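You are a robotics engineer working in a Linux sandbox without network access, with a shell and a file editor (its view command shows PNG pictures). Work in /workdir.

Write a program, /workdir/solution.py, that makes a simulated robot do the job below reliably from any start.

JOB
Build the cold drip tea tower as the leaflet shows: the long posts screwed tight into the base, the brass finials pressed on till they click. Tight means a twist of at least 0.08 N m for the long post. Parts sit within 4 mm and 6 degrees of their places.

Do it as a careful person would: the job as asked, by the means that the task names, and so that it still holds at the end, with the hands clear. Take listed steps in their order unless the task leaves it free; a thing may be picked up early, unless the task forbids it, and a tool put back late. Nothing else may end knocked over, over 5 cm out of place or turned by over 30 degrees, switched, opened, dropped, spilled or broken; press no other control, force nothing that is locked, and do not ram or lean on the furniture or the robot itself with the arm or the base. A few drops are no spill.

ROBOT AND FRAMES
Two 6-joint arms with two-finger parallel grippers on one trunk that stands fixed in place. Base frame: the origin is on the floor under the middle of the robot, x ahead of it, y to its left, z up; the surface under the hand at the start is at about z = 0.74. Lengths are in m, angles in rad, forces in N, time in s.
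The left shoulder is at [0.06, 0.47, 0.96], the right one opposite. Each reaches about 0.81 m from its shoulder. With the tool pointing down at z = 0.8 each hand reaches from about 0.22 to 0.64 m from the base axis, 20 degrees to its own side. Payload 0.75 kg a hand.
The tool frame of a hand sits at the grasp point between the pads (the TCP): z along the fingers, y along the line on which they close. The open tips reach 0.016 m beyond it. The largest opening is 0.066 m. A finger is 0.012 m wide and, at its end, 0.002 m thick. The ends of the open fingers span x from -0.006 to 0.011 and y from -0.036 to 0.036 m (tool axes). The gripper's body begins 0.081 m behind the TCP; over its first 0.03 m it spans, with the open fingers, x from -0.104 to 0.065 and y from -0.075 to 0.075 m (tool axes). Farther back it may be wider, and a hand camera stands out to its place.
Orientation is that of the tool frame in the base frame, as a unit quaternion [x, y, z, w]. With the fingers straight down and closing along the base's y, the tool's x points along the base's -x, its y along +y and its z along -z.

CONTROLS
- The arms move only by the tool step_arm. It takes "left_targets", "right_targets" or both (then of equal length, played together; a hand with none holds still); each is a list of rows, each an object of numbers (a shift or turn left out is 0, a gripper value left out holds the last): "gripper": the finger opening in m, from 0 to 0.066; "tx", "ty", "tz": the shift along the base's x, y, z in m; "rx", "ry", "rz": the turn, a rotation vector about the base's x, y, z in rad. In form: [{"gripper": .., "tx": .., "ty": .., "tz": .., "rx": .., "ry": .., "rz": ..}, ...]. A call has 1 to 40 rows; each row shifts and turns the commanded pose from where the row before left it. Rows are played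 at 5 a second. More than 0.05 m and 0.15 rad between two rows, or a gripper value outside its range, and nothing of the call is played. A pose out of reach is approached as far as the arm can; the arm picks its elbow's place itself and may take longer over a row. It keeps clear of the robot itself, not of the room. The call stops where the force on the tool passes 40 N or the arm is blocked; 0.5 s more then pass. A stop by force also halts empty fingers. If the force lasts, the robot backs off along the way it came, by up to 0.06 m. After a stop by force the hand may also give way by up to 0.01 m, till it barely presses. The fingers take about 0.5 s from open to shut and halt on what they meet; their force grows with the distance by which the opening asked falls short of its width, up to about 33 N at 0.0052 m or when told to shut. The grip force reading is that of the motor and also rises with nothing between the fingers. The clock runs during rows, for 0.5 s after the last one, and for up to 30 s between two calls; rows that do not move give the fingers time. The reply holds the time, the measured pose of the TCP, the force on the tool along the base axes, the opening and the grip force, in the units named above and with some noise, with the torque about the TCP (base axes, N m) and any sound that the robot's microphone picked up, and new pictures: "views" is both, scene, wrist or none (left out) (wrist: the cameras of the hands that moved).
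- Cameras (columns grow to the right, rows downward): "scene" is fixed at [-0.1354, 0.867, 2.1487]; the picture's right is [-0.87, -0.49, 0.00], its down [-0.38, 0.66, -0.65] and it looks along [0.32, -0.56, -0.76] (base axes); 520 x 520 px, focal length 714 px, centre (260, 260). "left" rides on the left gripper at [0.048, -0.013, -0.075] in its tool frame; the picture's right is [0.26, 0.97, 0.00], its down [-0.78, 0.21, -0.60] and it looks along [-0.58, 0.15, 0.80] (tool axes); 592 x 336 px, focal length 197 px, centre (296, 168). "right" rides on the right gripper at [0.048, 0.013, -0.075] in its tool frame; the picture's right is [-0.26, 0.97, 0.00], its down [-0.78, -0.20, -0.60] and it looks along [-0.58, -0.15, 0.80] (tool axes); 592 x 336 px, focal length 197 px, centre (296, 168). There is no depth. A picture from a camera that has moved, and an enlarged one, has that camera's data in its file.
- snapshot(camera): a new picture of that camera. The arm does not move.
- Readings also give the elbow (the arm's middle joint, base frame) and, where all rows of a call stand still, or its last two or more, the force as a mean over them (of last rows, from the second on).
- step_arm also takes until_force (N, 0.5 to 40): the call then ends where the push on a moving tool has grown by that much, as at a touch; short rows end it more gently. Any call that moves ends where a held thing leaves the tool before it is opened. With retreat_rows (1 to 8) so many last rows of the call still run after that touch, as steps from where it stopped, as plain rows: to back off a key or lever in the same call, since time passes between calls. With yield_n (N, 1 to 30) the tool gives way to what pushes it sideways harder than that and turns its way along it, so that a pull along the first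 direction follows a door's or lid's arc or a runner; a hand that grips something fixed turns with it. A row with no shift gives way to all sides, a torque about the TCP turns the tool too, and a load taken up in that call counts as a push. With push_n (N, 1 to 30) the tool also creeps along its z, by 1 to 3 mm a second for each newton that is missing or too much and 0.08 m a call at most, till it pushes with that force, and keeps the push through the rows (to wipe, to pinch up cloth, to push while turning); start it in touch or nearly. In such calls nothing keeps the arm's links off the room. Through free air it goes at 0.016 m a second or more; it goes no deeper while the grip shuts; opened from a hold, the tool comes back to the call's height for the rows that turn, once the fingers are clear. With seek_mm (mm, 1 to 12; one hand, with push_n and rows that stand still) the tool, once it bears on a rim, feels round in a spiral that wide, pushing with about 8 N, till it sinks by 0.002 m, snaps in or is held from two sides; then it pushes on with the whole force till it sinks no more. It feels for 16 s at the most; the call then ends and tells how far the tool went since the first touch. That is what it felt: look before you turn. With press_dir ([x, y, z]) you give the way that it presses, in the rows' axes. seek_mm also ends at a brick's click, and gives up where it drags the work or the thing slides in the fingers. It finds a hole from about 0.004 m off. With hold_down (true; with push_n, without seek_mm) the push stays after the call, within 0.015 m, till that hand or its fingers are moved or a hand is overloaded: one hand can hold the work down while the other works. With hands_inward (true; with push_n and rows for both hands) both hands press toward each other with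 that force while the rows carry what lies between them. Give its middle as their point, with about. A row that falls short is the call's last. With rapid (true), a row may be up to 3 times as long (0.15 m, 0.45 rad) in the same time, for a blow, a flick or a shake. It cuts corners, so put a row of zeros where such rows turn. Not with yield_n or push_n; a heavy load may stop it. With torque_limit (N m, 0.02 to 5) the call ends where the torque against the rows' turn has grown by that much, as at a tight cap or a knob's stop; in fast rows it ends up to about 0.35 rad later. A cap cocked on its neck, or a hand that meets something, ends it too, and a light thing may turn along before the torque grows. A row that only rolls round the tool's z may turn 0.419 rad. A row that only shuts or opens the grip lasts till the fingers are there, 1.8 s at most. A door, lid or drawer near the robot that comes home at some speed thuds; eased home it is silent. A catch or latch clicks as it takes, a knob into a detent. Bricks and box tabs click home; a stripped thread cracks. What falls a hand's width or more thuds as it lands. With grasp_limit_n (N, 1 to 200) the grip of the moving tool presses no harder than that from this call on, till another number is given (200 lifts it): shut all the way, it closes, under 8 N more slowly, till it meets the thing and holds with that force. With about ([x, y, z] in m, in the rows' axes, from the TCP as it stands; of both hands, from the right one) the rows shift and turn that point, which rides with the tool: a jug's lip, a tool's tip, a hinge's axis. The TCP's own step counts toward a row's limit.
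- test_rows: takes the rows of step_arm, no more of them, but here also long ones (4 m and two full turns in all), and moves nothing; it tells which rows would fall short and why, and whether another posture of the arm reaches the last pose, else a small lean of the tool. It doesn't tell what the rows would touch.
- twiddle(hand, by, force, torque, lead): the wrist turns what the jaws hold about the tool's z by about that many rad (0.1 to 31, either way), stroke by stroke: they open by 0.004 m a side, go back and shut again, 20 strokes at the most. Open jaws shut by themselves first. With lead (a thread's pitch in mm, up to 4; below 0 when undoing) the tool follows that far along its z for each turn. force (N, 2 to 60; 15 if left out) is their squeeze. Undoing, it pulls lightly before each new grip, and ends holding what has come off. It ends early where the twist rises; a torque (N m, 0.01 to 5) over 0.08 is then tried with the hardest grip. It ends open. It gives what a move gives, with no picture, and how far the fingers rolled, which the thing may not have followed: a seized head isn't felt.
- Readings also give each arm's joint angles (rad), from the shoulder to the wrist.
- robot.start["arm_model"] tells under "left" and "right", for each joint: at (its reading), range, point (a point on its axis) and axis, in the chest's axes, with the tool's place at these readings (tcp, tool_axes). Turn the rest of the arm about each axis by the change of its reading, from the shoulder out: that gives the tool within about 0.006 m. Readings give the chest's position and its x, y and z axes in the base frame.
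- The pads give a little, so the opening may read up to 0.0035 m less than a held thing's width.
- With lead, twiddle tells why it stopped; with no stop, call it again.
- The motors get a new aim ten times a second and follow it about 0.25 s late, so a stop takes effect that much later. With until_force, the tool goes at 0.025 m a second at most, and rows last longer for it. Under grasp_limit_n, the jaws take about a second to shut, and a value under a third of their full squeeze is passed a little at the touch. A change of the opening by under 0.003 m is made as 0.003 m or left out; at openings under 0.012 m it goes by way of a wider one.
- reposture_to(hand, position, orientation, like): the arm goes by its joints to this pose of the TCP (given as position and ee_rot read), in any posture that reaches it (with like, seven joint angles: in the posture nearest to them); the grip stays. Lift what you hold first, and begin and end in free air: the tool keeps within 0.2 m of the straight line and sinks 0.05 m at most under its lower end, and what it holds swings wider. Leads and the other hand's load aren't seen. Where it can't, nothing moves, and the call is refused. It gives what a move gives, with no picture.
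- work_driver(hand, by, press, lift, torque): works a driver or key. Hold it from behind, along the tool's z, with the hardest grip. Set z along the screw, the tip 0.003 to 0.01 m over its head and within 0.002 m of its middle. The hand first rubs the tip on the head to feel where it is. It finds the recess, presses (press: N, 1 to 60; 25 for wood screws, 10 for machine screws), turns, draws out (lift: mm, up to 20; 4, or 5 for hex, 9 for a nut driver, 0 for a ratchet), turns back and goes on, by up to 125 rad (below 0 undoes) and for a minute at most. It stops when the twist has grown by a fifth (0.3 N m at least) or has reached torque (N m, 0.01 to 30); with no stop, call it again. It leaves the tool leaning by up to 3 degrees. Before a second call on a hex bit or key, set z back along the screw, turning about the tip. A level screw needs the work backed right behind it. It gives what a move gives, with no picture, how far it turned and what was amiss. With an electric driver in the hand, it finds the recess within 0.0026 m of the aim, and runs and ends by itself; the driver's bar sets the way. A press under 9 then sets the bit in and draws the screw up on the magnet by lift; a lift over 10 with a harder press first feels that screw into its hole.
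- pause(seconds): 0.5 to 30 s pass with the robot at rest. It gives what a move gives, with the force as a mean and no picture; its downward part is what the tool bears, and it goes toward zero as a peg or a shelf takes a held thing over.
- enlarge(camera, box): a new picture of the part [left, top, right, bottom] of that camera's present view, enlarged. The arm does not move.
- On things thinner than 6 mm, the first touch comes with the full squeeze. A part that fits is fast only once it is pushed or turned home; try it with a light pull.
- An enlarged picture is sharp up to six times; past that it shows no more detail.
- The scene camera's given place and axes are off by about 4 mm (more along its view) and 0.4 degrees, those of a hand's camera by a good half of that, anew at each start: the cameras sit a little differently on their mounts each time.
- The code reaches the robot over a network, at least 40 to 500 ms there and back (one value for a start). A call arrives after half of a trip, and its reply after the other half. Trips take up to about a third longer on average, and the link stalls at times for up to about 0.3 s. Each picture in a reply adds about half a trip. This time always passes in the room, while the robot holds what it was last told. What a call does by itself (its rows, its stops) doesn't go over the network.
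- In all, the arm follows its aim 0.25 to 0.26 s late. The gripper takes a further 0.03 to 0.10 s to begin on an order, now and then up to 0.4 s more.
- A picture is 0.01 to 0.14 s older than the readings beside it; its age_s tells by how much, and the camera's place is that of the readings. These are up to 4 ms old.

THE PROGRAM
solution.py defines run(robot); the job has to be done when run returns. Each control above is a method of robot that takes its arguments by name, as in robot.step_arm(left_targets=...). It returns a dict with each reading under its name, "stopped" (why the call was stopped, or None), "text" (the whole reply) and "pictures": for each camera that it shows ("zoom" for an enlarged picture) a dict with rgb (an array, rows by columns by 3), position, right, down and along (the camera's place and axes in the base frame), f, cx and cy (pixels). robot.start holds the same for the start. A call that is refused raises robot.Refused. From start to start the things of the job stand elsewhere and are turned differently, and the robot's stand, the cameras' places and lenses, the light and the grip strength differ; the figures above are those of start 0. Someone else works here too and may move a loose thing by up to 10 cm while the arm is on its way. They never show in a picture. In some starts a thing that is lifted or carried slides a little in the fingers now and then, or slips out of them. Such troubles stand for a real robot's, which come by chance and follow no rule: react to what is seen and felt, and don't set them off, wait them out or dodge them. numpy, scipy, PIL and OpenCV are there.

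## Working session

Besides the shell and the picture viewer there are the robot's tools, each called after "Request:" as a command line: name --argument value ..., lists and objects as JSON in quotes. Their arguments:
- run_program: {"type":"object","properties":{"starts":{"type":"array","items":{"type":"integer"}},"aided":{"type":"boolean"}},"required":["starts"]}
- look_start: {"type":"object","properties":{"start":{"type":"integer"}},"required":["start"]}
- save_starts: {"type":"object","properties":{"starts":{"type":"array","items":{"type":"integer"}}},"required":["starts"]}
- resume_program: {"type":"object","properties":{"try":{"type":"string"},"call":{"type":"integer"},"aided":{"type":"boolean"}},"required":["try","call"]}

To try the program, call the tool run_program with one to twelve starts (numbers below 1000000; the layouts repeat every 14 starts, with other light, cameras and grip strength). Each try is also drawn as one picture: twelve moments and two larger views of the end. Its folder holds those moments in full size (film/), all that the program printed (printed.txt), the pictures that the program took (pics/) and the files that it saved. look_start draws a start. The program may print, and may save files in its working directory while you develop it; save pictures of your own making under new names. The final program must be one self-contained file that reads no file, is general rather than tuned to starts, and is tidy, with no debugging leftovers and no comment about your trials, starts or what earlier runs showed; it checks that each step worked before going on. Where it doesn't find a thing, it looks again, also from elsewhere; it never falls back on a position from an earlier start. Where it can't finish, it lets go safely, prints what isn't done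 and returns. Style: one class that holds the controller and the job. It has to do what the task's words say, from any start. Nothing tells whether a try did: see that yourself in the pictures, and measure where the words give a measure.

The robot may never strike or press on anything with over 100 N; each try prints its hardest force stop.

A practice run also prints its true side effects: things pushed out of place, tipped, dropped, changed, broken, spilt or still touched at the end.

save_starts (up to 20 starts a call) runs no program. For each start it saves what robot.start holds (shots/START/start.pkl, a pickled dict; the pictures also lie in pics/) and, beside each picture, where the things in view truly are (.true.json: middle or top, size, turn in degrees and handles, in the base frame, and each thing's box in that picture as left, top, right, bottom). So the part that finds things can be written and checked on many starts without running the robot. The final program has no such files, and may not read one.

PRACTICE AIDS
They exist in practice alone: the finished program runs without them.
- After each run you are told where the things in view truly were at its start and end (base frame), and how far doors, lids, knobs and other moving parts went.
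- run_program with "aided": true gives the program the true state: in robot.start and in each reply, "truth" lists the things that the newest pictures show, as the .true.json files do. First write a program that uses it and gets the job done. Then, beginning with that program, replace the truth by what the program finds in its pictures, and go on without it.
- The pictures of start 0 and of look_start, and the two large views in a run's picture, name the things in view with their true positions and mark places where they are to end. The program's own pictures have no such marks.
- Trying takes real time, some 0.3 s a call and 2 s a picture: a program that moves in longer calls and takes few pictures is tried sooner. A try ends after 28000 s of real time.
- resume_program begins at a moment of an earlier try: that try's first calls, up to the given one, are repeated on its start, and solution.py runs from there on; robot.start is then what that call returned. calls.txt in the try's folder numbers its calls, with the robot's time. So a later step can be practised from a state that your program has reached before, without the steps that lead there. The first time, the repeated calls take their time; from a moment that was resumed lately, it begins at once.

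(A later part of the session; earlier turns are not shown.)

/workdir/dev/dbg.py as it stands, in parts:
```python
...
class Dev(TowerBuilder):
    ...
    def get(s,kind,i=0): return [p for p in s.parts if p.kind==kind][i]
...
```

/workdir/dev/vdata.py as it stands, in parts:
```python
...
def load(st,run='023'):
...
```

```bash
cd /workdir/dev; cat dbg.py e15.py mkp.sh ed.py repro.py a12.py
```

```text
import pickle, time, traceback, resource
from PIL import Image
np.set_printoptions(precision=1,suppress=True,linewidth=200)
def L(*a):
    with open('log.txt','a') as f: print(*a,file=f)
def overlay(view,parts,others=()):
    im=view.rgb.clip(0,255).astype(np.uint8).copy()
    cs,_=cv2.findContours(view.hidden,cv2.RETR_LIST,cv2.CHAIN_APPROX_NONE); cv2.drawContours(im,cs,-1,(0,200,255),1)
    for p in parts:
        e=outline(view,p,[o for o in (*parts,*others) if o is not p])
        for u in project(view,e.points)[0]: im[int(u[1]),int(u[0])]=(0,0,255); im[int(u[1])-1,int(u[0])]=(0,255,0)
    return im
def mkpart(kind,p,R=np.eye(3),sure=True):
    x=new_part(kind,pose(p,R)); x.seated=kind=="base"; return x
def kit(B):
    B=np.array([B[0],B[1],.75]); P=[mkpart('base',B)]+[mkpart('shelf',B+o) for o in ([-.095,.205,.012],[.085,.305,.012])]
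    for y in (-.15,-.22,-.29): P+=[mkpart('long post',B+[.13,y,.007]),mkpart('short post',B+[.035,y,0])]
    return P
KIND={'tea flask':'flask','leaf glass':'glass','water globe':'globe','globe lid':'lid','brass finial':'finial','ring shelf':'shelf','tower base':'base','long post':'long post','short post':'short post'}
ARM0=pickle.load(open('/workdir/shots/0/start.pkl','rb'))['arm_model']
class Dev(TowerBuilder):
    npic=0
    def __init__(s,robot):
        s.log=[]; super().__init__(robot)
    def call(s,control,**kw):
        r=s.raw=super().call(control,**kw)
        s.log.append((control,kw,{k:v for k,v in r.items() if k!='pictures'},[(a.joints,a.command,a.sag.copy()) for a in s.arms]))
        if 'text' in r:
            extra=[l for l in r['text'].split('\n') if not l.startswith(('t:','left_','right_','chest','left joints','right joints')) and 'has an f' not in l and l.strip() and l.strip()!='taken']
            extra=[l for l in extra if not l.startswith('stops so far')]
            if extra or r.get('stopped'): L('  [%d %s]'%(s.ncall0+len(s.log),control),r.get('stopped'),extra)
        return r
    def show(s,arm,tag='',goal=None):
        e='' if goal is None else twist_between(goal,arm.frame)*1e3
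        print('%d t%.0f'%(len(s.log),s.now['t']),tag,place(arm.frame)*1e3,e,'lag',(arm.joints-arm.command)*1e3,'F',arm.force,'w%.1f'%(arm.width*1e3),s.now[arm.name+'_finger_force'])
    def pic(s,view,parts=None,tag=''):
        s.npic+=1; Image.fromarray(overlay(view,s.parts if parts is None else parts)).save('d%04d_%03d_%s%s.png'%(s.ncall0+len(s.log),s.npic,view.camera.name,tag))
    def shoot(s,*a,**k):
        s.last=super().shoot(*a,**k); return s.last
    def tshow(s,part,tag=''):
        t=s.truth(part.kind,middle(part)); L('   truth',tag,part.kind,t,'est mid',middle(part)*1e3,'z0 %.1f'%(place(part.frame)[2]*1e3),'lean',part.frame[:2,2]*1e3)
    def trace(s,arm,p,m):
        if getattr(s,'lasttrace',None)==(len(s.log),len(m)): return
        s.lasttrace=(len(s.log),len(m))
        L('   %d t%.0f'%(s.ncall0+len(s.log),s.now['t']),p.kind,p.seen,'%.2f'%p.match,m*1e3,'F',arm.force,'w%.1f'%(arm.width*1e3))
    def observe(s,*a,**k):
        s.views=super().observe(*a,**k); s.seenparts=[Record(**vars(p)) for p in s.parts if p.seated or s.carried(p)]; return s.views
    def pics(s,tag=''):
        for v in s.views: s.pic(v,s.seenparts,tag)
    def dump(s,name='state.pkl'):
        pickle.dump(dict(arms=s.arms,parts=s.parts,scene=s.scene,log=s.log),open(name,'wb'))
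    ncall0=0
    def ckpt(s,tag=''):
        n=s.ncall0+len(s.log); d={k:v for k,v in s.__dict__.items() if k not in('robot','raw','log','now','views','last','seenparts')}
        for v in d['optics'].values(): v.rgb=None; v.slopes={}; v.hidden=None
        pickle.dump(d,open('ck_%d.pkl'%n,'wb')); L('CKPT',n,tag,'t',s.now['t'])
    @classmethod
    def resume(cls,robot,path):
        s=cls.__new__(cls); s.__dict__.update(pickle.load(open(path,'rb'))); s.robot=robot; s.log=[]; s.ncall0=int(path.split('_')[-1][:-4]); s.npic=0
        for a in s.arms:
            if not hasattr(a,'bias'): a.bias=np.zeros(3)
            if not hasattr(a,'mishaps'): a.mishaps=[]
            a.play=make_arm(a.name,ARM0[a.name],np.array([0,0,.96])).play
        s.fixtures=[f for f in s.fixtures if f.kind!='stand']+[new_part(k,shifted(m,place(f.frame))) for f in s.fixtures if f.kind=='stand' for k,m in BEARERS['shelf']]
        for p in s.parts+getattr(s,'fixtures',[]):
            if not hasattr(p,'bearers'): p.bearers=BEARERS.get(p.kind,[])
            p.drawing=DRAWINGS[p.kind]
            if not hasattr(p,'safe_at'): p.safe_at=np.zeros(3)
            if not hasattr(p,'seated'): p.seated=p.kind=='base'
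        s.take_in(robot.start if 'left_position' in robot.start else s.call('pause',seconds=.5)); return s
    def truth(s,kind,near=None,cam='scene'):
        T=[t for t in s.call('snapshot',camera=cam).get('truth',[]) if KIND.get(t['name'])==kind]
        if near is not None: T=sorted(T,key=lambda t:norm(np.array(t['centre'])-near))[:1]
        return [(t['centre'],t['yaw'],t['tilt'],t['foot_top_z']) for t in T]
    def true_parts(s,things):
        for t in things:
            k=KIND.get(t['name'])
            if k in ('flask','glass','globe','lid','finial'):
                c=np.array(t['centre']); p=np.array([c[0],c[1],t['foot_top_z'][0]])
                if not any(o.kind==k and norm(place(o.frame)-p)<.02 for o in s.parts): s.parts.append(mkpart(k,p,sure=False))
    def get(s,kind,i=0): return [p for p in s.parts if p.kind==kind][i]
    def devworld(s,B):
        s.base=s.parts[0]; s.home=pose([*B,.75]); s.B=np.array([*B,.768]); s.board=np.array([*B,.75]); s.leaflet=.225; s.chance=np.random.default_rng(0)
        s.fixtures=[mkpart('rack',s.board+[.13,y,0]) for y in np.linspace(-.13,-.31,7)]+[mkpart('cup',s.board+[-.085,-.35,0])]
    def plan(s,step):
        t=time.process_time(); g=super().plan(step); T=g.part.frame@g.tool; T2=g.goal@g.spin@g.tool
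        L('== plan',step.kind,':',g.part.kind,place(g.part.frame)*1e3,g.arm.name,'cost %.1f tilt %.2f>%.2f'%(g.cost,np.arccos(-T[2,2]),np.arccos(-T2[2,2])),'cpu %.1f'%(time.process_time()-t),'t%.0f'%s.now['t'],'final' if g.final else place(g.goal)*1e3)
        return g
    def advance(s,step):
        try: super().advance(step)
        except Setback as e:
            L('!! SETBACK',s.ncall0+len(s.log),'t%.0f'%s.now['t'],step.kind,e); s.nset=getattr(s,'nset',0)+1
            s.pic(s.last,[p for p in s.parts if p.frame is not None],'set')
            if hasattr(s,'views') and s.views[-1] is s.last: s.pics('set')
            if s.nset>MAXSET: raise RuntimeError('too many setbacks')
            raise
    def retrace(s,views,parts):
        f=s.base.frame; super().retrace(views,parts); L('   retrace',[(p.kind,p.seen,round(p.match,2)) for p in parts],twist_between(f,s.base.frame)[[0,1,5]]*1e3)
    def padinfo(s,arm,part):
        M=np.linalg.inv(arm.frame)@part.frame; a=M[:3,2]; p=place(M); n=unit(np.cross(a,[0,1,0])); n*=np.sign(n[2]); 
        return 'off %.1f y %.1f tilt %.2f w %.1f ff %.1f'%((p-[.0035,0,0])@n*1e3,(p-a*(p@a))[1]*1e3,np.arccos(-arm.frame[2,2]),arm.width*1e3,s.now[arm.name+'_finger_force'])
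    def stroke(s,way):
        super().stroke(way); o=s.other(way.arm); L('      stroke %.2f'%way.sweep,s.padinfo(way.arm,way.part),'Tz',s.now[way.arm.name+'_torque'][2],'F',way.arm.force,'holder',o.force)
    def aim(s,arm,step,watcher):
        m=super().aim(arm,step,watcher); s.pics('aim'+step.kind.replace(' ','')); return m
    def confirm(s,step,hands):
        m=super().confirm(step,hands); s.pics('conf'+step.kind.replace(' ','')); return m
    def carry_out(s,step):
        if step.done: return True
        ok=super().carry_out(step)
        if ok: s.tshow(step.part); s.tshow(s.base)
        s.ckpt('%s %s cpu %.0f wall %.0f mem %d'%(step.kind,ok,time.process_time(),time.time()-T0,resource.getrusage(0).ru_maxrss/1024)); return ok and not (STOP and STOP(s,step))
    def prepare(s):
        if s.ncall0: return
        super().prepare()
        for p in s.parts+s.fixtures:
            if p.frame is None: L('  lost',p.kind)
            elif p.kind!='rack': L('  ',p.kind,middle(p)*1e3,'lean %.0f'%np.degrees(lean(p.frame)),p.seen,'%.2f'%p.match)
        s.ckpt('prepared cpu %.0f wall %.0f'%(time.process_time(),time.time()-T0))
T0=time.time(); MAXSET=5; STOP=None
def go(b):
    try: b.build()
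    except Exception:
        L(traceback.format_exc()[-1500:]); print(traceback.format_exc()[-150:]); b.ckpt('fail')
    pickle.dump([(c,k,{a:v for a,v in r.items() if a not in('truth','arm_model')},j) for c,k,r,j in b.log],open('calls.pkl','wb'))
def run(robot): go(Dev(robot))
#!/bin/bash
cd /workdir/dev; cat p0_math.py p1_shapes.py p2_vision.py p3_ctl.py $(ls p[4-8]_*.py 2>/dev/null) dbg.py "$@" > ../solution.py; python3 -c "import ast;ast.parse(open('../solution.py').read())"
import glob
def _where(path,a):
    if path=='dbg.py': return '/workdir/dev/dbg.py'
    F=[f for f in sorted(glob.glob('/workdir/dev/p[0-8]_*.py')) if a in open(f).read()]; assert len(F)==1,(F,a); return F[0]
def sub(path,a,b,cnt=1):
    path=_where(path,a); s=open(path).read(); assert s.count(a)>=1,(path,a); open(path,'w').write(s.replace(a,b,cnt))
def cut(path,a,b,new):
    path=_where(path,a); s=open(path).read(); i=s.index(a); j=s.index(b,i) if b else len(s); open(path,'w').write(s[:i]+new+s[j:])
import subprocess,pickle,json,os,glob,sys
subprocess.run('cd /workdir/dev; cat p0_math.py p1_shapes.py p2_vision.py p3_ctl.py p[4-8]_*.py dbg.py > /tmp/build_%d.py'%os.getpid(),shell=True,check=True)
exec(compile(open('/tmp/build_%d.py'%os.getpid()).read(),'/tmp/build_%d.py'%os.getpid(),'exec'))
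def L(*a): print(*a)
def state(run,ck,call=None):
    """world of checkpoint ck, arms as after that call"""
    run='/workdir/runs/'+run; C=pickle.load(open(run+'/calls.pkl','rb')); call=call or ck
    while 'left_position' not in C[call-1][2]: call-=1
    b=Dev.resume(Record(start=C[call-1][2]),run+'/ck_%d.pkl'%ck); b.C=C; return b
from PIL import Image
def picture(run,call):
    f=pickle.load(open('/workdir/looks/%s/files.pkl'%run,'rb'))[call]; d=json.load(open(f)); d['rgb']=np.array(Image.open(f[:-4]+'png').convert('RGB')); return d
def at(b,call):
    while 'left_position' not in b.C[call-1][2]: call-=1
    b.take_in(b.C[call-1][2])
def view_at(b,run,call):
    at(b,call); name=b.C[call-1][1]['camera']; v=make_view(picture(run,call),b.scene if name=='scene' else b.camera_of(b.left if name=='left' else b.right)); b.mask_robot(v); return v
def overview_at(b,run,call):
    at(b,call); T=[[picture(run,call+2*i+j) for j in (0,1)] for i in (0,1)]
    v=make_view({**T[0][0],'rgb':np.vstack([np.hstack([t['rgb'] for t in r]) for r in T])},b.scene); b.mask_robot(v); return v
def index_pictures(run):
    R='/workdir/runs/'+run
    fs=sorted([f for f in glob.glob(R+'/pics/*.png') if not os.path.basename(f).startswith('000')],key=lambda f:int(os.path.basename(f).split('_')[0]))
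    C=pickle.load(open(R+'/calls.pkl','rb')); calls=[i+1 for i,c in enumerate(C) if 'camera' in c[1]]; assert len(calls)==len(fs)
    m={k:v[:-3]+'json' for k,v in zip(calls,fs)}; os.makedirs('/workdir/looks/'+run,exist_ok=True); pickle.dump(m,open('/workdir/looks/%s/files.pkl'%run,'wb')); return m
def last_ck(run,call): return max(k for k in (int(f.split('_')[-1][:-4]) for f in glob.glob('/workdir/runs/%s/ck_*.pkl'%run)) if k<=call)
import pickle,sys,numpy as np
C=pickle.load(open(sys.argv[1]+'/calls.pkl','rb')); a,b=int(sys.argv[2]),int(sys.argv[3]); off=int(sys.argv[4]) if len(sys.argv)>4 else 0
for i,(c,k,r,j) in enumerate(C,1+off):
    if a<=i<=b and c in('step_arm','reposture_to','pause'):
        h=k.get('hand') or ('left' if 'left_targets' in k else 'right'); rows=k.get(h+'_targets',[])
        print(i,c[:4],h[0],len(rows),{x:y for x,y in k.items() if x in('grasp_limit_n','torque_limit')},[x['gripper'] for x in rows if 'gripper' in x],'t%.1f'%r['t'],np.round(np.array(r[h+'_position'])*1e3,1),'F',r[h+'_contact_force'],'T',r[h+'_torque'],'w',r[h+'_width'],r[h+'_finger_force'],r['stopped'] or '')
```

```bash
cd /workdir; cp -r dev/p*.py dev/dbg.py /tmp/ 2>/dev/null; mkdir -p dev/old/v8; cp dev/p[0-8]_*.py dev/dbg.py dev/old/v8/; ls runs | tail -14; grep -n "SETBACK" runs/028_start45/log.txt | head; grep -n -B28 -A6 "SETBACK" runs/028_start45/log.txt | head -70 | cut -c1-200
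```

```text
027_start33
027_start35
027_start37
027_start41
028_start43
028_start44
028_start45
028_start46
028_start48
028_start50
028_start51
028_start52
028_start53
028_start54
35:!! SETBACK 135 t302 long post the post is not to be seen
36:!! SETBACK 150 t325 long post the post is not to be seen
37:!! SETBACK 163 t344 long post the post is not to be seen
38:!! SETBACK 176 t363 long post the post is not to be seen
39:!! SETBACK 189 t381 long post the post is not to be seen
40:!! SETBACK 202 t399 long post the post is not to be seen
7-   long post [ 617.1 -278.1  835.7] lean 0 1279 0.94
8-   long post [ 616.5 -138.   835.6] lean 0 1503 0.91
9-   long post [ 616.9 -208.1  835.6] lean 0 1541 0.91
10-   glass [ 585.1 -385.1  786.7] lean 0 0 0.00
11-   globe [ 424.6 -208.6  812.8] lean 0 0 0.00
12-   flask [335.9 -12.3 794.3] lean 0 0 0.00
13-   lid [625.9 -28.2 764.8] lean 0 0 0.00
14-   finial [549.3 146.5 761.8] lean 0 0 0.00
15-   finial [442.3 330.2 762.5] lean 0 0 0.00
16-   finial [369.4  90.1 762.6] lean 0 0 0.00
17-   cup [ 402.6 -340.7  768.6] lean 0 432 0.88
18-CKPT 63 prepared cpu 36 wall 221 t 139.2
19-== plan long post : lid [625.9 -28.2 749.3] right cost 10.6 tilt 0.80>0.80 cpu 9.5 t139 [ 345.6 -268.5  750. ]
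20-   68 t188 lid 86 0.51 [-5.8 -1.  -0.  -2.8 -0.5  0. ] F [ 1.7  1.4 -0.6] w35.0
21-   71 t191 lid 87 0.45 [-2.2 -1.1  0.4  2.6  1.1 -0.5] F [-3.5 -2.9  0.8] w35.0
22-   73 t194 lid 87 0.45 [-0.1  0.   0.3  1.5 -3.6  2.3] F [-4.2 -3.5  0.1] w35.0
23-== plan long post : long post [ 617.2 -278.1  756.7] right cost 0.5 tilt 0.80>0.80 cpu 11.5 t215 final
24-   87 t237 long post 133 0.91 [-1.2  0.7 -2.   0.8  1.1 -0.2] F [ 2.7 -0.3 -1.1] w35.0
25-   90 t240 long post 133 0.92 [-0.2 -0.6 -0.3 -0.9 -0.4  0.2] F [ 3.6  0.5 -1.9] w35.0
26-   92 t243 long post 133 0.92 [-0.4 -0.3 -0.8 11.5  8.1 -4.2] F [-2.8 -0.9  0.8] w35.0
27-   100 t260 long post 136 0.96 [ -0.6   0.3 -31.8 -15.3   6.7   0. ] F [-2.1 -2.5 -0.5] w17.7
28-   103 t261 long post 124 1.00 [ -0.3   1.5 -14.6  -6.8   7.7   0. ] F [0.9 0.1 0.5] w17.7
29-   106 t263 long post 124 1.00 [ 0.5  1.3 -6.8 -5.1  3.1  0. ] F [-0.6 -0.4 -0.3] w17.7
30-   109 t265 long post 124 0.99 [-0.6  0.1 -2.3 -9.5  7.6  0. ] F [ 0.2  1.2 -0.3] w17.7
31-   110 t267 long post 124 0.99 [-0.3] F [ 0.1 -2.   4.9] w17.7
32-   114 t270 long post 208 0.98 [-0.   0.7  0.1  3.3 -0.6  0. ] F [ 3.9  2.9 -2.2] w34.7
33-   128 t292 long post 108 0.97 [ 0.   5.3 -0.7  0.1 -4.9] F [ 1.4  0.8 -0.4] w34.7
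34-      stroke 0.87 off 4.0 y -1.1 tilt 0.88 w 18.0 ff 9.9 Tz 0.01 F [ 0.  -0.3 -1. ] holder [ 2.  -1.7 17.8]
35:!! SETBACK 135 t302 long post the post is not to be seen
36:!! SETBACK 150 t325 long post the post is not to be seen
37:!! SETBACK 163 t344 long post the post is not to be seen
38:!! SETBACK 176 t363 long post the post is not to be seen
39:!! SETBACK 189 t381 long post the post is not to be seen
40:!! SETBACK 202 t399 long post the post is not to be seen
41-Traceback (most recent call last):
42-  File "solution.py", line 2041, in advance
43-    try: super().advance(step)
44-         ~~~~~~~~~~~~~~~^^^^^^
45-  File "solution.py", line 1637, in advance
46-    (self.screw if step.kind == "long post" else self.press_again)(step)
```

```bash
cd /workdir; grep -n "SETBACK" runs/028_start50/log.txt | head; grep -n -B28 -A16 "SETBACK" runs/028_start50/log.txt | head -110 | cut -c1-200
```

```text
33:!! SETBACK 116 t270 long post the long post does not sit in its place
143:!! SETBACK 518 t955 long post the post is not to be seen
144:!! SETBACK 533 t983 long post the post is not to be seen
145:!! SETBACK 546 t1003 long post the post is not to be seen
146:!! SETBACK 561 t1026 long post the post is not to be seen
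147:!! SETBACK 574 t1050 long post the post is not to be seen
5-   short post [ 519.3 -158.5  801.8] lean 0 1329 0.90
6-   short post [ 519.6 -228.7  801.9] lean 0 1151 0.83
7-   long post [614.3 -88.1 835.2] lean 0 1369 0.92
8-   long post [ 614.9 -228.4  835.2] lean 0 1328 0.93
9-   long post [ 614.6 -158.3  835.2] lean 0 1317 0.90
10-   glass [ 528.4 -314.4  786.1] lean 0 0 0.00
11-   globe [ 431.3 -196.7  812.6] lean 0 0 0.00
12-   flask [334.7   5.3 794.5] lean 0 0 0.00
13-   lid [623.7  21.8 764.6] lean 0 0 0.00
14-   finial [598.9 204.9 761.8] lean 0 0 0.00
15-   finial [509.  220.7 761.8] lean 0 0 0.00
16-   finial [566.9 257.8 761.5] lean 0 0 0.00
17-   cup [ 400.5 -289.9  768.9] lean 0 527 0.84
18-CKPT 63 prepared cpu 38 wall 228 t 142.6
19-== plan long post : lid [623.7  21.8 749.1] left cost 9.7 tilt 0.80>0.80 cpu 9.9 t143 [343.4 141.7 750. ]
20-   68 t191 lid 87 0.74 [-1.5 -0.6 -2.  -1.3  1.7 -0. ] F [-0.1 -0.3 -0.1] w66.1
21-   70 t193 lid 88 0.77 [-0.1  0.1  0.1  0.2 -0.4  0. ] F [ 0.3  0.2 -0.8] w66.1
22-   74 t199 lid 88 0.77 [  1.5   1.3   0.9 -13.4  -8.6   0. ] F [ 3.1 -1.9 -1.2] w35.1
23-== plan long post : long post [614.4 -88.1 756.2] right cost 1.4 tilt 0.80>0.80 cpu 10.5 t218 final
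24-   88 t238 long post 138 0.86 [ 1.3 -1.6 -0.3  1.7 -0.8  0.2] F [-1.8 -3.1 -1. ] w35.1
25-   91 t240 long post 135 0.87 [ 0.3  0.  -0.3  0.2 -0.8 -0.2] F [-3.4 -3.5  0.9] w35.1
26-   94 t245 long post 135 0.87 [-0.1  0.2 -0.1 -4.1 -5.  -6.1] F [-4.1 -4.   0. ] w35.1
27-   102 t258 long post 137 0.89 [  1.8   0.8 -26.9   7.1  -2.7   0. ] F [ 0.7  0.9 -0.1] w17.1
28-   105 t260 long post 131 0.98 [  2.4   0.3 -15.    6.8  -4.9   0. ] F [2.3 1.6 0.9] w17.1
29-   108 t262 long post 136 0.98 [ 0.3 -0.6 -8.  -0.9  3.2  0. ] F [1.5 0.4 1.2] w17.1
30-   111 t264 long post 134 0.99 [ 0.7  0.1 -3.7  0.3  2.2 -0. ] F [0.8 0.3 0.7] w17.1
31-   112 t266 long post 134 0.99 [-0.7] F [-2.4 -1.9  3.5] w17.1
32-   116 t270 long post 196 0.98 [ 0.2  3.1  0.4  2.4 -1.5  0. ] F [ 4.6  3.6 -0.1] w35.1
33:!! SETBACK 116 t270 long post the long post does not sit in its place
34-== plan long post : long post [548.2  61.4 763.6] left cost 0.4 tilt 0.64>0.64 cpu 8.9 t276 final
35-   127 t298 long post 139 0.98 [ 1.1 -1.  -0.6  2.2  0.5 -1.2] F [ 1.  -0.7  0.5] w51.0
36-   129 t300 long post 140 0.99 [-0.3  0.   0.3  0.2  1.3 -0.2] F [-0.5 -1.6  1. ] w51.0
37-   131 t304 long post 140 0.99 [-0.5  0.1 -0.  -0.8  3.   6.2] F [-2.7  2.2  1.1] w35.4
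38-   138 t316 long post 123 0.97 [ -1.7  -4.8 -31.3  16.9  37.6  -0. ] F [ 2.4 -2.  -1. ] w17.1
39-   141 t318 long post 108 0.98 [  1.    2.6 -19.2   3.6   3.8  -0. ] F [-3.2  3.2 -0.1] w17.1
40-   144 t320 long post 108 0.99 [  0.9   0.5 -12.6  -2.2   8.2   0. ] F [ 0.8 -0.4  0.5] w17.1
41-   147 t322 long post 106 0.97 [ 1.4  0.2 -5.8 -3.5  6.2  0. ] F [-0.5  0.3  0.7] w17.1
42-   150 t324 long post 105 1.00 [-0.6  0.1 -2.7 -0.3 11.9  0. ] F [ 0.1 -0.3  0.4] w17.1
43-   151 t326 long post 105 1.00 [-0.6] F [ 0.3 -0.3  3.4] w17.1
44-   155 t329 long post 202 0.98 [-0.2 -0.7  0.8  2.2 -3.   0. ] F [ 3.  -2.6 -0.7] w35.1
45-   169 t352 long post 107 1.00 [ 0.   5.  -1.3 -2.3 -5.2] F [-3.4  3.3 -0.5] w35.1
46-      stroke 1.40 off 4.1 y -0.2 tilt 0.31 w 18.0 ff 11.0 Tz 0.08 F [-3.6  2.4 -5. ] holder [ 4.4  7.  12.6]
47-   176 t364 long post 109 0.99 [ 1.4  4.7 -1.6 -2.3  1.9] F [ 2.5 -2.5 -0.2] w34.8
48-      stroke 1.40 off 4.3 y -0.2 tilt 0.31 w 18.0 ff 10.8 Tz 0.06 F [-5.9  4.8 -0.2] holder [ 3.3  3.9 15.3]
49-   183 t375 long post 107 1.00 [ 2.8  4.5 -2.2 -2.8  2.3] F [ 2.9 -2.7  0.2] w35.1
--
115-      stroke 2.09 off 4.2 y -0.1 tilt 0.64 w 17.7 ff 10.8 Tz 0.07 F [-2.5  2.   0.3] holder [ 1.7  2.8 17.1]
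116-   419 t786 long post 141 0.98 [ 16.8   1.4  -7.9 -10.4  18.5] F [-1.3  2.1  0.7] w34.8
117-      stroke 2.09 off 4.6 y -0.1 tilt 0.63 w 17.7 ff 11.9 Tz 0.07 F [-2.  -0.4 -1.4] holder [ 0.3  1.6 18. ]
118-   426 t799 long post 142 0.97 [ 18.8   1.1  -8.  -10.4  17.9] F [-0.7  0.4 -0.5] w34.8
119-      stroke 2.09 off 5.1 y -0.4 tilt 0.63 w 17.7 ff 11.0 Tz 0.09 F [-3.9  1.1 -0.7] holder [ 0.1  1.1 17.9]
120-   433 t812 long post 140 0.99 [ 20.9   0.7  -8.2 -10.7  16.4] F [-0.6 -0.3 -0.8] w34.8
121-      stroke 2.09 off 4.3 y -0.3 tilt 0.64 w 17.7 ff 10.6 Tz 0.04 F [-3.2  1.1  0.1] holder [ 0.1  0.7 18.5]
122-   440 t826 long post 140 0.98 [ 23.    0.3  -8.1 -10.5  16.5] F [-1.4  1.1 -0.6] w34.8
123-      stroke 2.09 off 3.7 y -0.3 tilt 0.63 w 17.7 ff 10.6 Tz 0.18 F [-2.4  0.6  1.2] holder [ 1.2  1.2 18. ]
124-   447 t840 long post 144 0.98 [ 25.1  -0.1  -7.9 -10.7  16.2] F [-1.7  1.6  0.1] w34.8
125-      stroke 2.09 off 5.4 y -0.4 tilt 0.63 w 17.7 ff 10.4 Tz 0.15 F [-3.1  1.2  0.7] holder [ 0.2  1.3 18. ]
126-   454 t853 long post 142 0.99 [ 27.2  -0.1  -7.9 -10.7  17.1] F [-1.3  1.   0.2] w34.8
127-      stroke 2.09 off 4.5 y -0.3 tilt 0.64 w 17.7 ff 11.1 Tz 0.19 F [-3.7  0.6  0.2] holder [ 0.3  0.1 19.3]
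128-   truth  long post [([0.444, 0.107, 0.838], 89.0, 0, [0.759, 0.917])] est mid [441.3 107.5 838. ] z0 759.0 lean [0. 0.]
129-   truth  base [([0.478, 0.051, 0.761], -89.0, 0, [0.75, 0.772])] est mid [475.5  51.  760.7] z0 749.7 lean [1.3 1.7]
130-CKPT 464 long post True cpu 90 wall 1259 mem 338 t 870.1
131-== plan long post : long post [ 614.5 -158.2  756.2] right cost 0.4 tilt 0.64>0.64 cpu 0.7 t870 final
132-   469 t878 long post 140 0.91 [-2.  -1.4  0.3  1.2 -2.9 -0.2] F [-0.1 -0.4 -1. ] w35.1
133-   471 t880 long post 141 0.93 [-0.8 -1.   1.7 -0.8 -0.6 -0.4] F [-3.3 -1.3  0.7] w35.1
134-   474 t884 long post 141 0.93 [ 0.3 -0.1 -0.3  7.3 -3.1 -2.4] F [-1.9 -1.7 -0.8] w35.1
135-   482 t900 long post 140 0.92 [ -0.2  -2.9 -32.  -17.8   5.9   0. ] F [-0.2 -0.7 -0.5] w17.4
136-   485 t902 long post 120 0.97 [  0.6   1.7 -15.5  -1.7   6.8   0. ] F [-0.4 -0.6  0.8] w17.4
137-   488 t904 long post 117 0.95 [ 0.2  0.7 -9.4 -6.3  3.3  0. ] F [ 1.8 -0.1  0.4] w17.4
138-   491 t906 long post 119 0.95 [ -0.7   0.1  -2.7 -10.7   5.1   0. ] F [ 0.6  0.8 -0.4] w17.4
139-   492 t909 long post 119 0.95 [-0.1] F [ 0.4 -1.1  3.4] w17.1
140-   496 t912 long post 212 0.97 [ 0.1 -0.1  0.1  1.3 -0.1  0. ] F [ 2.5  3.3 -1. ] w35.1
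141-   511 t941 long post 91 0.92 [  0.    5.   -8.7 -10.1  18.1] F [0.6 0.8 0.2] w35.1
142-      stroke 2.27 off 4.0 y -1.3 tilt 0.56 w 17.7 ff 10.2 Tz 0.07 F [-1.8 -4.1 -0.4] holder [ 1.6 -7.9 23.4]
143:!! SETBACK 518 t955 long post the post is not to be seen
144:!! SETBACK 533 t983 long post the post is not to be seen
145:!! SETBACK 546 t1003 long post the post is not to be seen
146:!! SETBACK 561 t1026 long post the post is not to be seen
147:!! SETBACK 574 t1050 long post the post is not to be seen
148-Traceback (most recent call last):
149-  File "solution.py", line 2041, in advance
150-    try: super().advance(step)
151-         ~~~~~~~~~~~~~~~^^^^^^
152-  File "solution.py", line 1637, in advance
153-    (self.screw if step.kind == "long post" else self.press_again)(step)
154-    ~~~~~~~~~~~~~~~~~~~~~~~~~~~~~~~~~~~~~~~~~~~~~~~~~~~~~~~~~~~~~~^^^^^^
155-  File "solution.py", line 1566, in screw
156-    self.thread_left(arm, step)
157-    ~~~~~~~~~~~~~~~~^^^^^^^^^^^
158-  File "solution.py", line 1542, in thread_left
159-    raise Setback("the post is not to be seen")
160-<run_path>.Setback: the post is not to be seen
161-
162-During handling of the above exception, another exception occurred:
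163-
```

```bash
cd /workdir; python3 dev/a12.py runs/028_start45 124 134; echo; python3 dev/a12.py runs/028_start50 508 517; cat > dev/a13.py <<'E'
import pickle,glob,numpy as np
np.set_printoptions(precision=1,suppress=True,linewidth=200)
for R in sorted(glob.glob('/workdir/runs/028_*')):
    C=pickle.load(open(R+'/calls.pkl','rb')); out=[]
    for i,(c,k,r,j) in enumerate(C[:-1]):
        if c=='step_arm' and k.get('grasp_limit_n')==12:
            h='left' if 'left_targets' in k else 'right'
            if len(k[h+'_targets'])==1:
                r2=C[i+1][2]; out.append((i+1,(r2[h+'_position'][2]-r[h+'_position'][2])*1e3,r2[h+'_contact_force'][2]))
    s='';last=0
    for i,dz,f in out:
        if i-last>20: s+='\n   %d:'%i
        s+=' %.1f'%dz; last=i
    print(R[-7:],s)
E
python3 dev/a13.py
```

```text
124 step r 7 {} [0.0348] t289.6 [554.4   3.4 839.1] F [-4.3, -2.8, 0.7] T [-0.03, -0.05, -0.03] w 0.0347 0.1 
125 step r 7 {} [0.0348] t291.6 [553.6   3.9 841.3] F [-4.9, -2.7, 0.7] T [0.05, 0.02, -0.09] w 0.0347 0.1 
126 repo r 0 {} [] t292.5 [555.4   4.  842.2] F [1.4, 0.8, -0.4] T [0.01, -0.03, 0.05] w 0.0347 0.1 
129 step r 2 {} [] t294.0 [552.8   3.4 836.6] F [5.7, 3.2, -0.9] T [0.02, 0.01, 0.07] w 0.0347 0.1 
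130 step r 1 {'grasp_limit_n': 12} [0.0] t295.9 [553.7   2.2 836.9] F [3.5, 2.0, -1.0] T [0.02, 0.0, -0.05] w 0.018 10.2 
131 step r 9 {} [] t298.4 [553.6   3.6 838.8] F [0.0, -0.3, -1.0] T [0.04, -0.04, 0.01] w 0.018 9.9 
132 step r 11 {} [0.0348] t301.5 [555.8   2.5 843.1] F [-5.1, -3.5, 0.6] T [0.04, 0.03, -0.05] w 0.035 0.0 
133 repo r 0 {} [] t302.4 [555.4   2.7 844.1] F [-1.6, -1.3, 0.1] T [0.03, -0.02, 0.0] w 0.035 0.0 

508 step r 10 {} [0.0348] t939.7 [446.1  -7.5 833.5] F [-4.6, -3.4, 1.0] T [-0.03, -0.05, -0.06] w 0.0351 0.2 
509 repo r 0 {} [] t940.6 [447.6  -6.6 835.2] F [0.6, 0.8, 0.2] T [-0.04, 0.02, 0.03] w 0.0351 0.0 
512 step r 2 {} [] t942.5 [445.   -7.1 832.2] F [4.4, 3.1, -0.1] T [0.01, 0.0, 0.01] w 0.0351 0.1 
513 step r 1 {'grasp_limit_n': 12} [0.0] t944.4 [445.5  -7.1 833.2] F [1.5, 1.5, 0.2] T [0.06, -0.13, -0.01] w 0.0177 10.5 
514 step r 19 {} [] t948.9 [444.4  -4.1 837.3] F [-1.8, -4.1, -0.4] T [0.0, -0.07, 0.07] w 0.0177 10.2 
515 step r 21 {} [0.0348] t954.0 [447.4  -6.6 836.7] F [-4.1, -3.6, 0.8] T [0.03, -0.04, -0.07] w 0.0348 0.1 
516 repo r 0 {} [] t954.9 [447.   -6.9 837.4] F [-2.4, -2.8, -0.8] T [0.01, -0.02, 0.02] w 0.0348 0.0 
start43 
   112: -0.2 -0.3 -0.5 -0.4 -0.2 -0.6 -0.2 -0.7 -0.1 -0.7 -0.6 -0.8 -0.9 -0.6 -0.7 -0.7 -0.7 -0.6 -0.7 -0.6 -0.2 -0.3 0.2 -1.2
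   329: -0.8 -1.1 -0.3 -1.1 -0.5 -0.3 -0.5 -0.6 -0.1 -0.3 -0.5 -1.3 -0.7 -0.7
   477: -1.9 -3.2 -2.8 -2.1 -2.0 -2.4 -2.3 -2.4 -1.6 -1.6 -1.2 0.9
start44 
   138: 9.0 8.9 8.9 9.3 9.0 9.3 9.4 9.3 9.5 9.4 9.0 9.0 9.3 8.7 9.0 9.5 9.1 9.3 9.3 9.0 8.9 8.8 8.8 9.3 9.2 9.0 8.9 9.0 9.2 9.1 8.9 9.5 8.9 9.2 8.7 8.9 9.4 9.0 10.2 9.2 9.6
   487: -7.1 -6.8 -7.0 -6.7 -7.0 -6.9 -7.2 -7.3 -6.9 -7.7 -6.8 -7.4 -7.1 -7.7 -8.0 -7.8
   641: 13.0 13.9 13.5 13.3 13.0 13.5 13.9 14.2 13.5 13.7 14.4 13.6 13.2
start45 
   130: 1.9
start46 
   116: -9.3 -8.5 -8.6 -8.9 -8.9 -9.3 -8.8 -8.8 -8.6 -9.3 -9.2 -9.7 -8.8
   265: 3.6 2.9 2.9 3.7 3.8 3.4 3.5 3.5 3.6 3.3 3.5 3.0 4.2 3.3 5.9 7.8 3.7
   432: -9.1 -9.4 -9.6 -9.2 -9.7 -9.5 -10.1 -9.4 -8.7 -9.0 -8.3
start48 
   112: -3.1 -3.5 -3.3 -2.9 -3.1 -3.1 -3.2 -3.5 -2.8 -2.9 -2.9 -2.8 -3.0 -3.7 -3.4 -3.2 -3.3 -3.2 -3.1 -2.9 -3.1 -1.4 -2.4
   322: -4.8 -5.6 -5.3 -4.8 -5.1 -5.8 -5.0 -6.1 -4.3 -5.4 -5.9 -5.0 -3.8 -5.1
   466: -4.9 -4.7 -4.7 -4.6 -4.0 -4.4 -4.1 -4.9 -4.1 -2.4 -2.5 -2.1 -3.6
start50 
   171: 4.1 2.0 3.5 3.8 3.6 3.4 2.1 3.8 3.8 3.3 3.8 3.2 3.6 3.9 3.5 3.3 3.1 3.3 3.9 3.0 4.5
   365: 9.1 8.7 8.8 8.7 9.1 9.2 8.6 8.8 8.9 8.4 8.6 8.5 9.7 9.1
   513: 4.1
start51 
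   123: -7.6 -7.9 -7.6 -7.6 -7.8 -7.8 -7.6 -7.8 -7.6 -7.7 -8.0 -7.9 -7.5 -7.8 -7.9 -7.6 -7.8 -7.4 -5.8 -6.4
   323: -10.5 -10.9 -11.9 -11.1 -11.6 -11.5 -11.0 -11.3 -11.0 -11.0 -12.3 -12.1 -10.3
   463: 2.8 3.8 4.3 3.7 3.2 2.9 2.7 2.5 3.8 3.2 4.3 6.2 5.9
start52 
   114: 3.4 3.3 3.6 3.7 3.8 3.2 3.2 3.2 3.4 5.2 3.1 3.9
   247: 3.6 4.0 4.1 4.2 3.8 3.7 3.6 4.1 3.8 3.5 3.4 2.6 3.8 1.5
   395: 3.5 5.0 4.3 4.7 4.2 4.5 4.9 4.3 8.8 6.9 6.5
start53 
   128: 8.3 7.9 7.9 8.4 8.2 8.4 8.5 8.8 8.3 8.5 9.3 8.4 9.1 8.2 8.2 8.2 7.8 7.9 8.0 8.6 8.5 8.2 8.1 7.6 9.2 9.5 9.4
   367: 6.4 7.0 6.6 6.7 6.2 6.8 6.6 6.2 6.8 6.6 6.8 6.9 7.8 7.3
   518: 13.0 13.1 13.2 12.9 12.5 13.4 13.0 13.2 13.2 13.1 14.3 14.5
start54 
   107: -7.9 -7.7 -7.8 -8.0 -7.8 -8.1 -7.9 -7.5 -7.9 -7.8 -7.1 -7.8 -7.9 -8.2 -7.7 -7.9 -8.1 -8.0 -8.0 -8.6
   294: -10.2 -9.9 -9.7 -10.4 -9.9 -10.3 -10.6 -9.9 -9.8 -10.5 -10.3 -10.2 -9.2 -10.3
   437: -13.4 -12.9 -10.7 -11.1 -11.2 -13.2 -12.6 -12.3 -11.7 -11.8 -11.1 -8.7 -11.5
```

```bash
cd /workdir; grep -n "plan globe" runs/028_start51/log.txt; awk '/plan globe/{f=1} f' runs/028_start51/log.txt | cut -c1-170 | head -100
```

```text
315:== plan globe : globe [ 452.4 -341.7  749.8] right cost 2.8 tilt 1.05>1.05 cpu 0.5 t1766 final
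367:== plan globe : globe [484.6  59.2 963.2] left cost 1.9 tilt 0.74>0.72 cpu 0.4 t1904 final
== plan globe : globe [ 452.4 -341.7  749.8] right cost 2.8 tilt 1.05>1.05 cpu 0.5 t1766 final
   1014 t1775 globe 90 1.00 [-0.9 -1.3  0.6 -0.5  0.1  0. ] F [ 0.1 -0.4 -1.2] w66.0
   1016 t1776 globe 90 1.00 [-0.1  0.1 -0.   0.6 -0.1 -0. ] F [ 0.7  0.4 -0.2] w66.0
   1020 t1782 globe 90 1.00 [ 0.9  0.2  1.2 -5.2  2.4  9.2] F [1.4 0.8 0.8] w66.0
   1030 t1808 globe 106 0.94 [  0.9   0.7 -41.6   6.5 -10.    0. ] F [ 0.2  2.  -2.6] w46.5
   1033 t1811 globe 79 0.91 [  1.5  -0.6  -8.9  17.4 -19.2   0. ] F [ 3.8  6.1 -0.4] w46.5
   1036 t1813 globe 78 0.96 [ 0.2  1.6 -1.9  8.2  0.4 -0. ] F [ 3.7  6.  -1. ] w46.5
   1039 t1815 globe 87 0.92 [  1.2   0.1 -11.4  -0.6   5.8   0. ] F [-3.3 -3.2 -4. ] w46.5
   1042 t1817 globe 82 0.94 [  0.5  -2.9  -8.2 -12.1  10.3   0. ] F [ 2.9  4.7 -1. ] w46.5
   1045 t1819 globe 81 0.93 [-0.7  4.1 -4.3  4.1  6.8 -0. ] F [ 1.7  2.1 -2. ] w46.5
   1048 t1821 globe 78 0.96 [  0.5  -0.6  -2.3 -10.4   6.4   0. ] F [ 3.7  5.4 -0.7] w46.5
   1049 t1824 globe 78 0.96 [5.] F [ 2.7  4.9 -1.6] w46.5
   1050 t1825 globe 78 0.96 [4.7] F [ 1.1  3.6 -0.3] w46.5
   1051 t1826 globe 78 0.96 [4.3] F [ 0.5 -0.7  4.4] w46.5
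   1052 t1828 globe 78 0.96 [4.7] F [ 1.7 -0.5  8.2] w46.5
   1055 t1829 globe 100 0.92 [  5.9   1.6  -0.4  16.2 -39.6   0. ] F [-3.  -5.2 -4.8] w46.5
   1058 t1831 globe 95 0.87 [  1.   -3.2 -13.3 -23.1 -23.    0. ] F [ 2.6  4.9 -1.6] w46.5
   1061 t1834 globe 87 0.87 [ 0.1 -0.2 -7.4 -3.3 -9.7  0. ] F [ 4.   5.5 -1.7] w46.5
   1064 t1836 globe 78 0.95 [ 0.2 -0.8 -5.   3.8 -6.6  0. ] F [ 3.4  6.  -0.7] w46.5
   1065 t1838 globe 78 0.95 [3.9] F [ 3.   5.6 -0.7] w46.5
   1066 t1839 globe 78 0.95 [3.4] F [4.  5.1 1.3] w46.5
   1067 t1840 globe 78 0.95 [3.7] F [1.4 1.  3.7] w46.5
   1068 t1842 globe 78 0.95 [4.6] F [2.1 2.1 9.4] w46.5
   1071 t1843 globe 96 0.97 [  0.4   3.8   5.6  18.7 -29.5   0. ] F [-1.6 -5.1 -4.8] w46.5
   1074 t1846 globe 99 0.85 [  6.2  -0.8 -13.6 -21.8 -24.6   0. ] F [ 0.3 -0.7 -2.8] w46.5
   1077 t1848 globe 88 0.85 [  1.1  -1.5  -8.  -13.9   9.2   0. ] F [ 3.8  5.5 -0.7] w46.5
   1080 t1850 globe 79 0.96 [ 0.8 -1.7 -2.3 -8.6 13.4  0. ] F [ 3.1  5.8 -0.7] w46.5
   1083 t1852 globe 98 0.86 [ -0.    1.  -17.7  -9.9   4.3   0. ] F [-3.8 -4.8 -4.8] w46.5
   1086 t1854 globe 94 0.83 [ -1.5  -0.3 -14.9  -9.3  11.3   0. ] F [ 2.7  5.1 -0.4] w46.5
   1089 t1856 globe 83 0.94 [-0.8  1.1 -5.3  1.8  6.4 -0. ] F [ 3.5  4.5 -2. ] w46.5
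   1090 t1859 globe 83 0.94 [3.5] F [ 3.6  5.4 -0.4] w46.5
   1091 t1860 globe 83 0.94 [3.5] F [2.8 5.  1.2] w46.5
   1092 t1861 globe 83 0.94 [3.6] F [ 1.2 -0.7  5.6] w46.5
   1093 t1862 globe 83 0.94 [3.9] F [ 3.1  0.7 10.8] w46.5
   1096 t1864 globe 95 0.96 [  0.3   4.    7.8  22.9 -29.9   0. ] F [-1.8 -4.8 -4.7] w46.5
   1099 t1867 globe 97 0.87 [  6.7  -2.5 -14.4 -20.  -19.3   0. ] F [ 2.6  2.6 -2.4] w46.5
   1102 t1869 globe 83 0.95 [ 0.3 -0.2 -6.9 -2.3 13.3  0. ] F [3.7 6.4 0.3] w46.5
   1103 t1871 globe 83 0.95 [5.2] F [ 4.2  5.2 -1.1] w46.5
   1104 t1873 globe 83 0.95 [1.8] F [ 2.1  4.9 -0.5] w46.5
   1105 t1874 globe 83 0.95 [2.] F [2.4 2.6 5.6] w46.5
   1106 t1875 globe 83 0.95 [2.4] F [ 5.2  5.1 11.7] w46.5
!! SETBACK 1107 t1877 globe the globe does not go in
   1113 t1883 globe 113 0.94 [ -4.6  -6.2 -43.3 -48.1  36.9   0. ] F [ 2.3  4.1 -0.6] w46.5
   1116 t1886 globe 99 0.95 [ -0.2   0.8 -21.2  -4.2   3.7   0. ] F [ 0.5 -0.6 -1. ] w46.5
   1119 t1888 globe 97 0.84 [ -0.   -0.1 -15.6  -0.4  -8.8   0. ] F [ 4.2  5.7 -0.1] w46.5
   1122 t1890 globe 80 0.95 [-2.1  1.9 -6.1 21.2  4.2 -0. ] F [4.9 7.3 0.4] w46.5
   1125 t1892 globe 77 0.99 [ 0.4  0.7 -0.5 15.7 -6.8  0. ] F [4.5 6.4 0.3] w46.5
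   1126 t1895 globe 77 0.99 [5.9] F [ 4.4  5.8 -1.4] w46.5
   1127 t1896 globe 77 0.99 [1.7] F [4.5 6.1 1. ] w46.5
   1128 t1898 globe 77 0.99 [1.5] F [3.2 3.9 5.9] w46.5
   1132 t1901 globe 101 0.98 [-2.6  2.3 -1.2 18.9 10.6 -0. ] F [3.6 3.6 1.6] w65.4
!! SETBACK 1132 t1901 globe the globe does not sit in its place
== plan globe : globe [484.6  59.2 963.2] left cost 1.9 tilt 0.74>0.72 cpu 0.4 t1904 final
   1141 t1918 globe 90 1.00 [-0.6  2.3 -1.6  9.3  5.   2. ] F [-0.5 -0.5  0.6] w65.4
   1143 t1919 globe 90 0.98 [-0.2  0.5  0.5  4.3  1.6  2.3] F [-0.2  0.8  0. ] w65.4
   1147 t1925 globe 90 0.98 [ 0.8  0.4  0.2  1.6  2.7 -1.2] F [-1.4  2.6 -1.2] w66.0
   1154 t1937 globe 145 0.83 [  1.1  -3.1 -49.3  -6.7 -15.4   0. ] F [-1.7  2.4 -2.6] w47.4
   1157 t1940 globe 161 0.88 [ -0.2   1.6 -17.3  -0.7   7.    0. ] F [ 3.4 -3.7  0.6] w47.4
   1160 t1942 globe 158 0.87 [  0.2  -0.2 -12.1  -4.7   6.3   0. ] F [ 3.9 -3.   0. ] w47.4
   1163 t1944 globe 158 0.90 [ 0.6 -0.6 -5.7 -5.   4.5  0. ] F [ 4.1 -4.6 -0.5] w47.4
   1164 t1946 globe 158 0.90 [3.2] F [ 2.7 -4.8 -0.7] w47.4
   1165 t1947 globe 158 0.90 [0.7] F [ 2.  -2.1 -1. ] w47.4
   1169 t1951 globe 220 1.00 [ 0.2  1.2  0.2 16.7 -3.9  0. ] F [ 2.1 -3.5  0.8] w65.4
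   truth  globe [([0.478, 0.063, 1.025], -62.0, 0, [0.962, 1.088])] est mid [ 481.3   60.3 1024.8] z0 961.8 lean [ 3.9 16.7]
   truth  base [([0.48, 0.063, 0.761], -88.0, 0, [0.75, 0.772])] est mid [481.9  60.4 760.9] z0 749.9 lean [1.1 0.7]
CKPT 1171 globe True cpu 270 wall 2732 mem 347 t 1950.7
== plan lid : lid [323.9  41.5 750.5] left cost 3.0 tilt 0.80>0.80 cpu 0.4 t1951 final
   1176 t1962 lid 72 0.94 [ 1.9  1.1 -0.3 -0.6  1.4  0. ] F [ 0.3 -0.1 -0.5] w65.4
   1180 t1966 lid 65 0.94 [ 0.  -0.5  0.3 -1.4  1.4  0.3] F [0.1 0.3 0. ] w65.4
   1184 t1971 lid 65 0.94 [ 1.  -2.1  4.  -0.7 23.3 -4.3] F [-0.2 -0.1  1.5] w34.5
   1190 t1985 lid 99 0.76 [ -2.6  -0.8 -21.5  14.1  11.1  -0. ] F [ 3.  -1.   0.4] w18.3
   1193 t1987 lid 101 0.72 [  0.3  -0.9 -16.5  14.2  10.   -0. ] F [ 3.3 -2.3  1.6] w18.3
   1196 t1988 lid 103 0.72 [-0.8  1.5 -9.5 -4.8  2.   0. ] F [-3.5  3.  -2.3] w18.3
   1199 t1990 lid 101 0.69 [  1.    0.3  -4.4 -14.3  -2.8   0. ] F [ 4.4 -2.3  2.2] w18.3
   1200 t1992 lid 101 0.69 [5.1] F [ 4.5 -2.1  1.2] w18.3
   1201 t1993 lid 101 0.69 [-0.] F [ 5.  -2.1  1.9] w18.3
   1205 t1996 lid 148 0.90 [ 0.7 -0.7 -0.5 -4.  -1.9  0. ] F [ 1.9 -1.6  1.2] w35.4
   truth  lid [([0.477, 0.063, 1.096], 8.0, 0, [1.08, 1.111])] est mid [ 480.    60.9 1096. ] z0 1080.5 lean [ 1.9 -4. ]
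   truth  base [([0.48, 0.063, 0.761], -88.0, 0, [0.75, 0.772])] est mid [481.5  60.4 760.9] z0 749.9 lean [1.1 0.7]
CKPT 1207 lid True cpu 273 wall 2774 mem 347 t 1996.4
```

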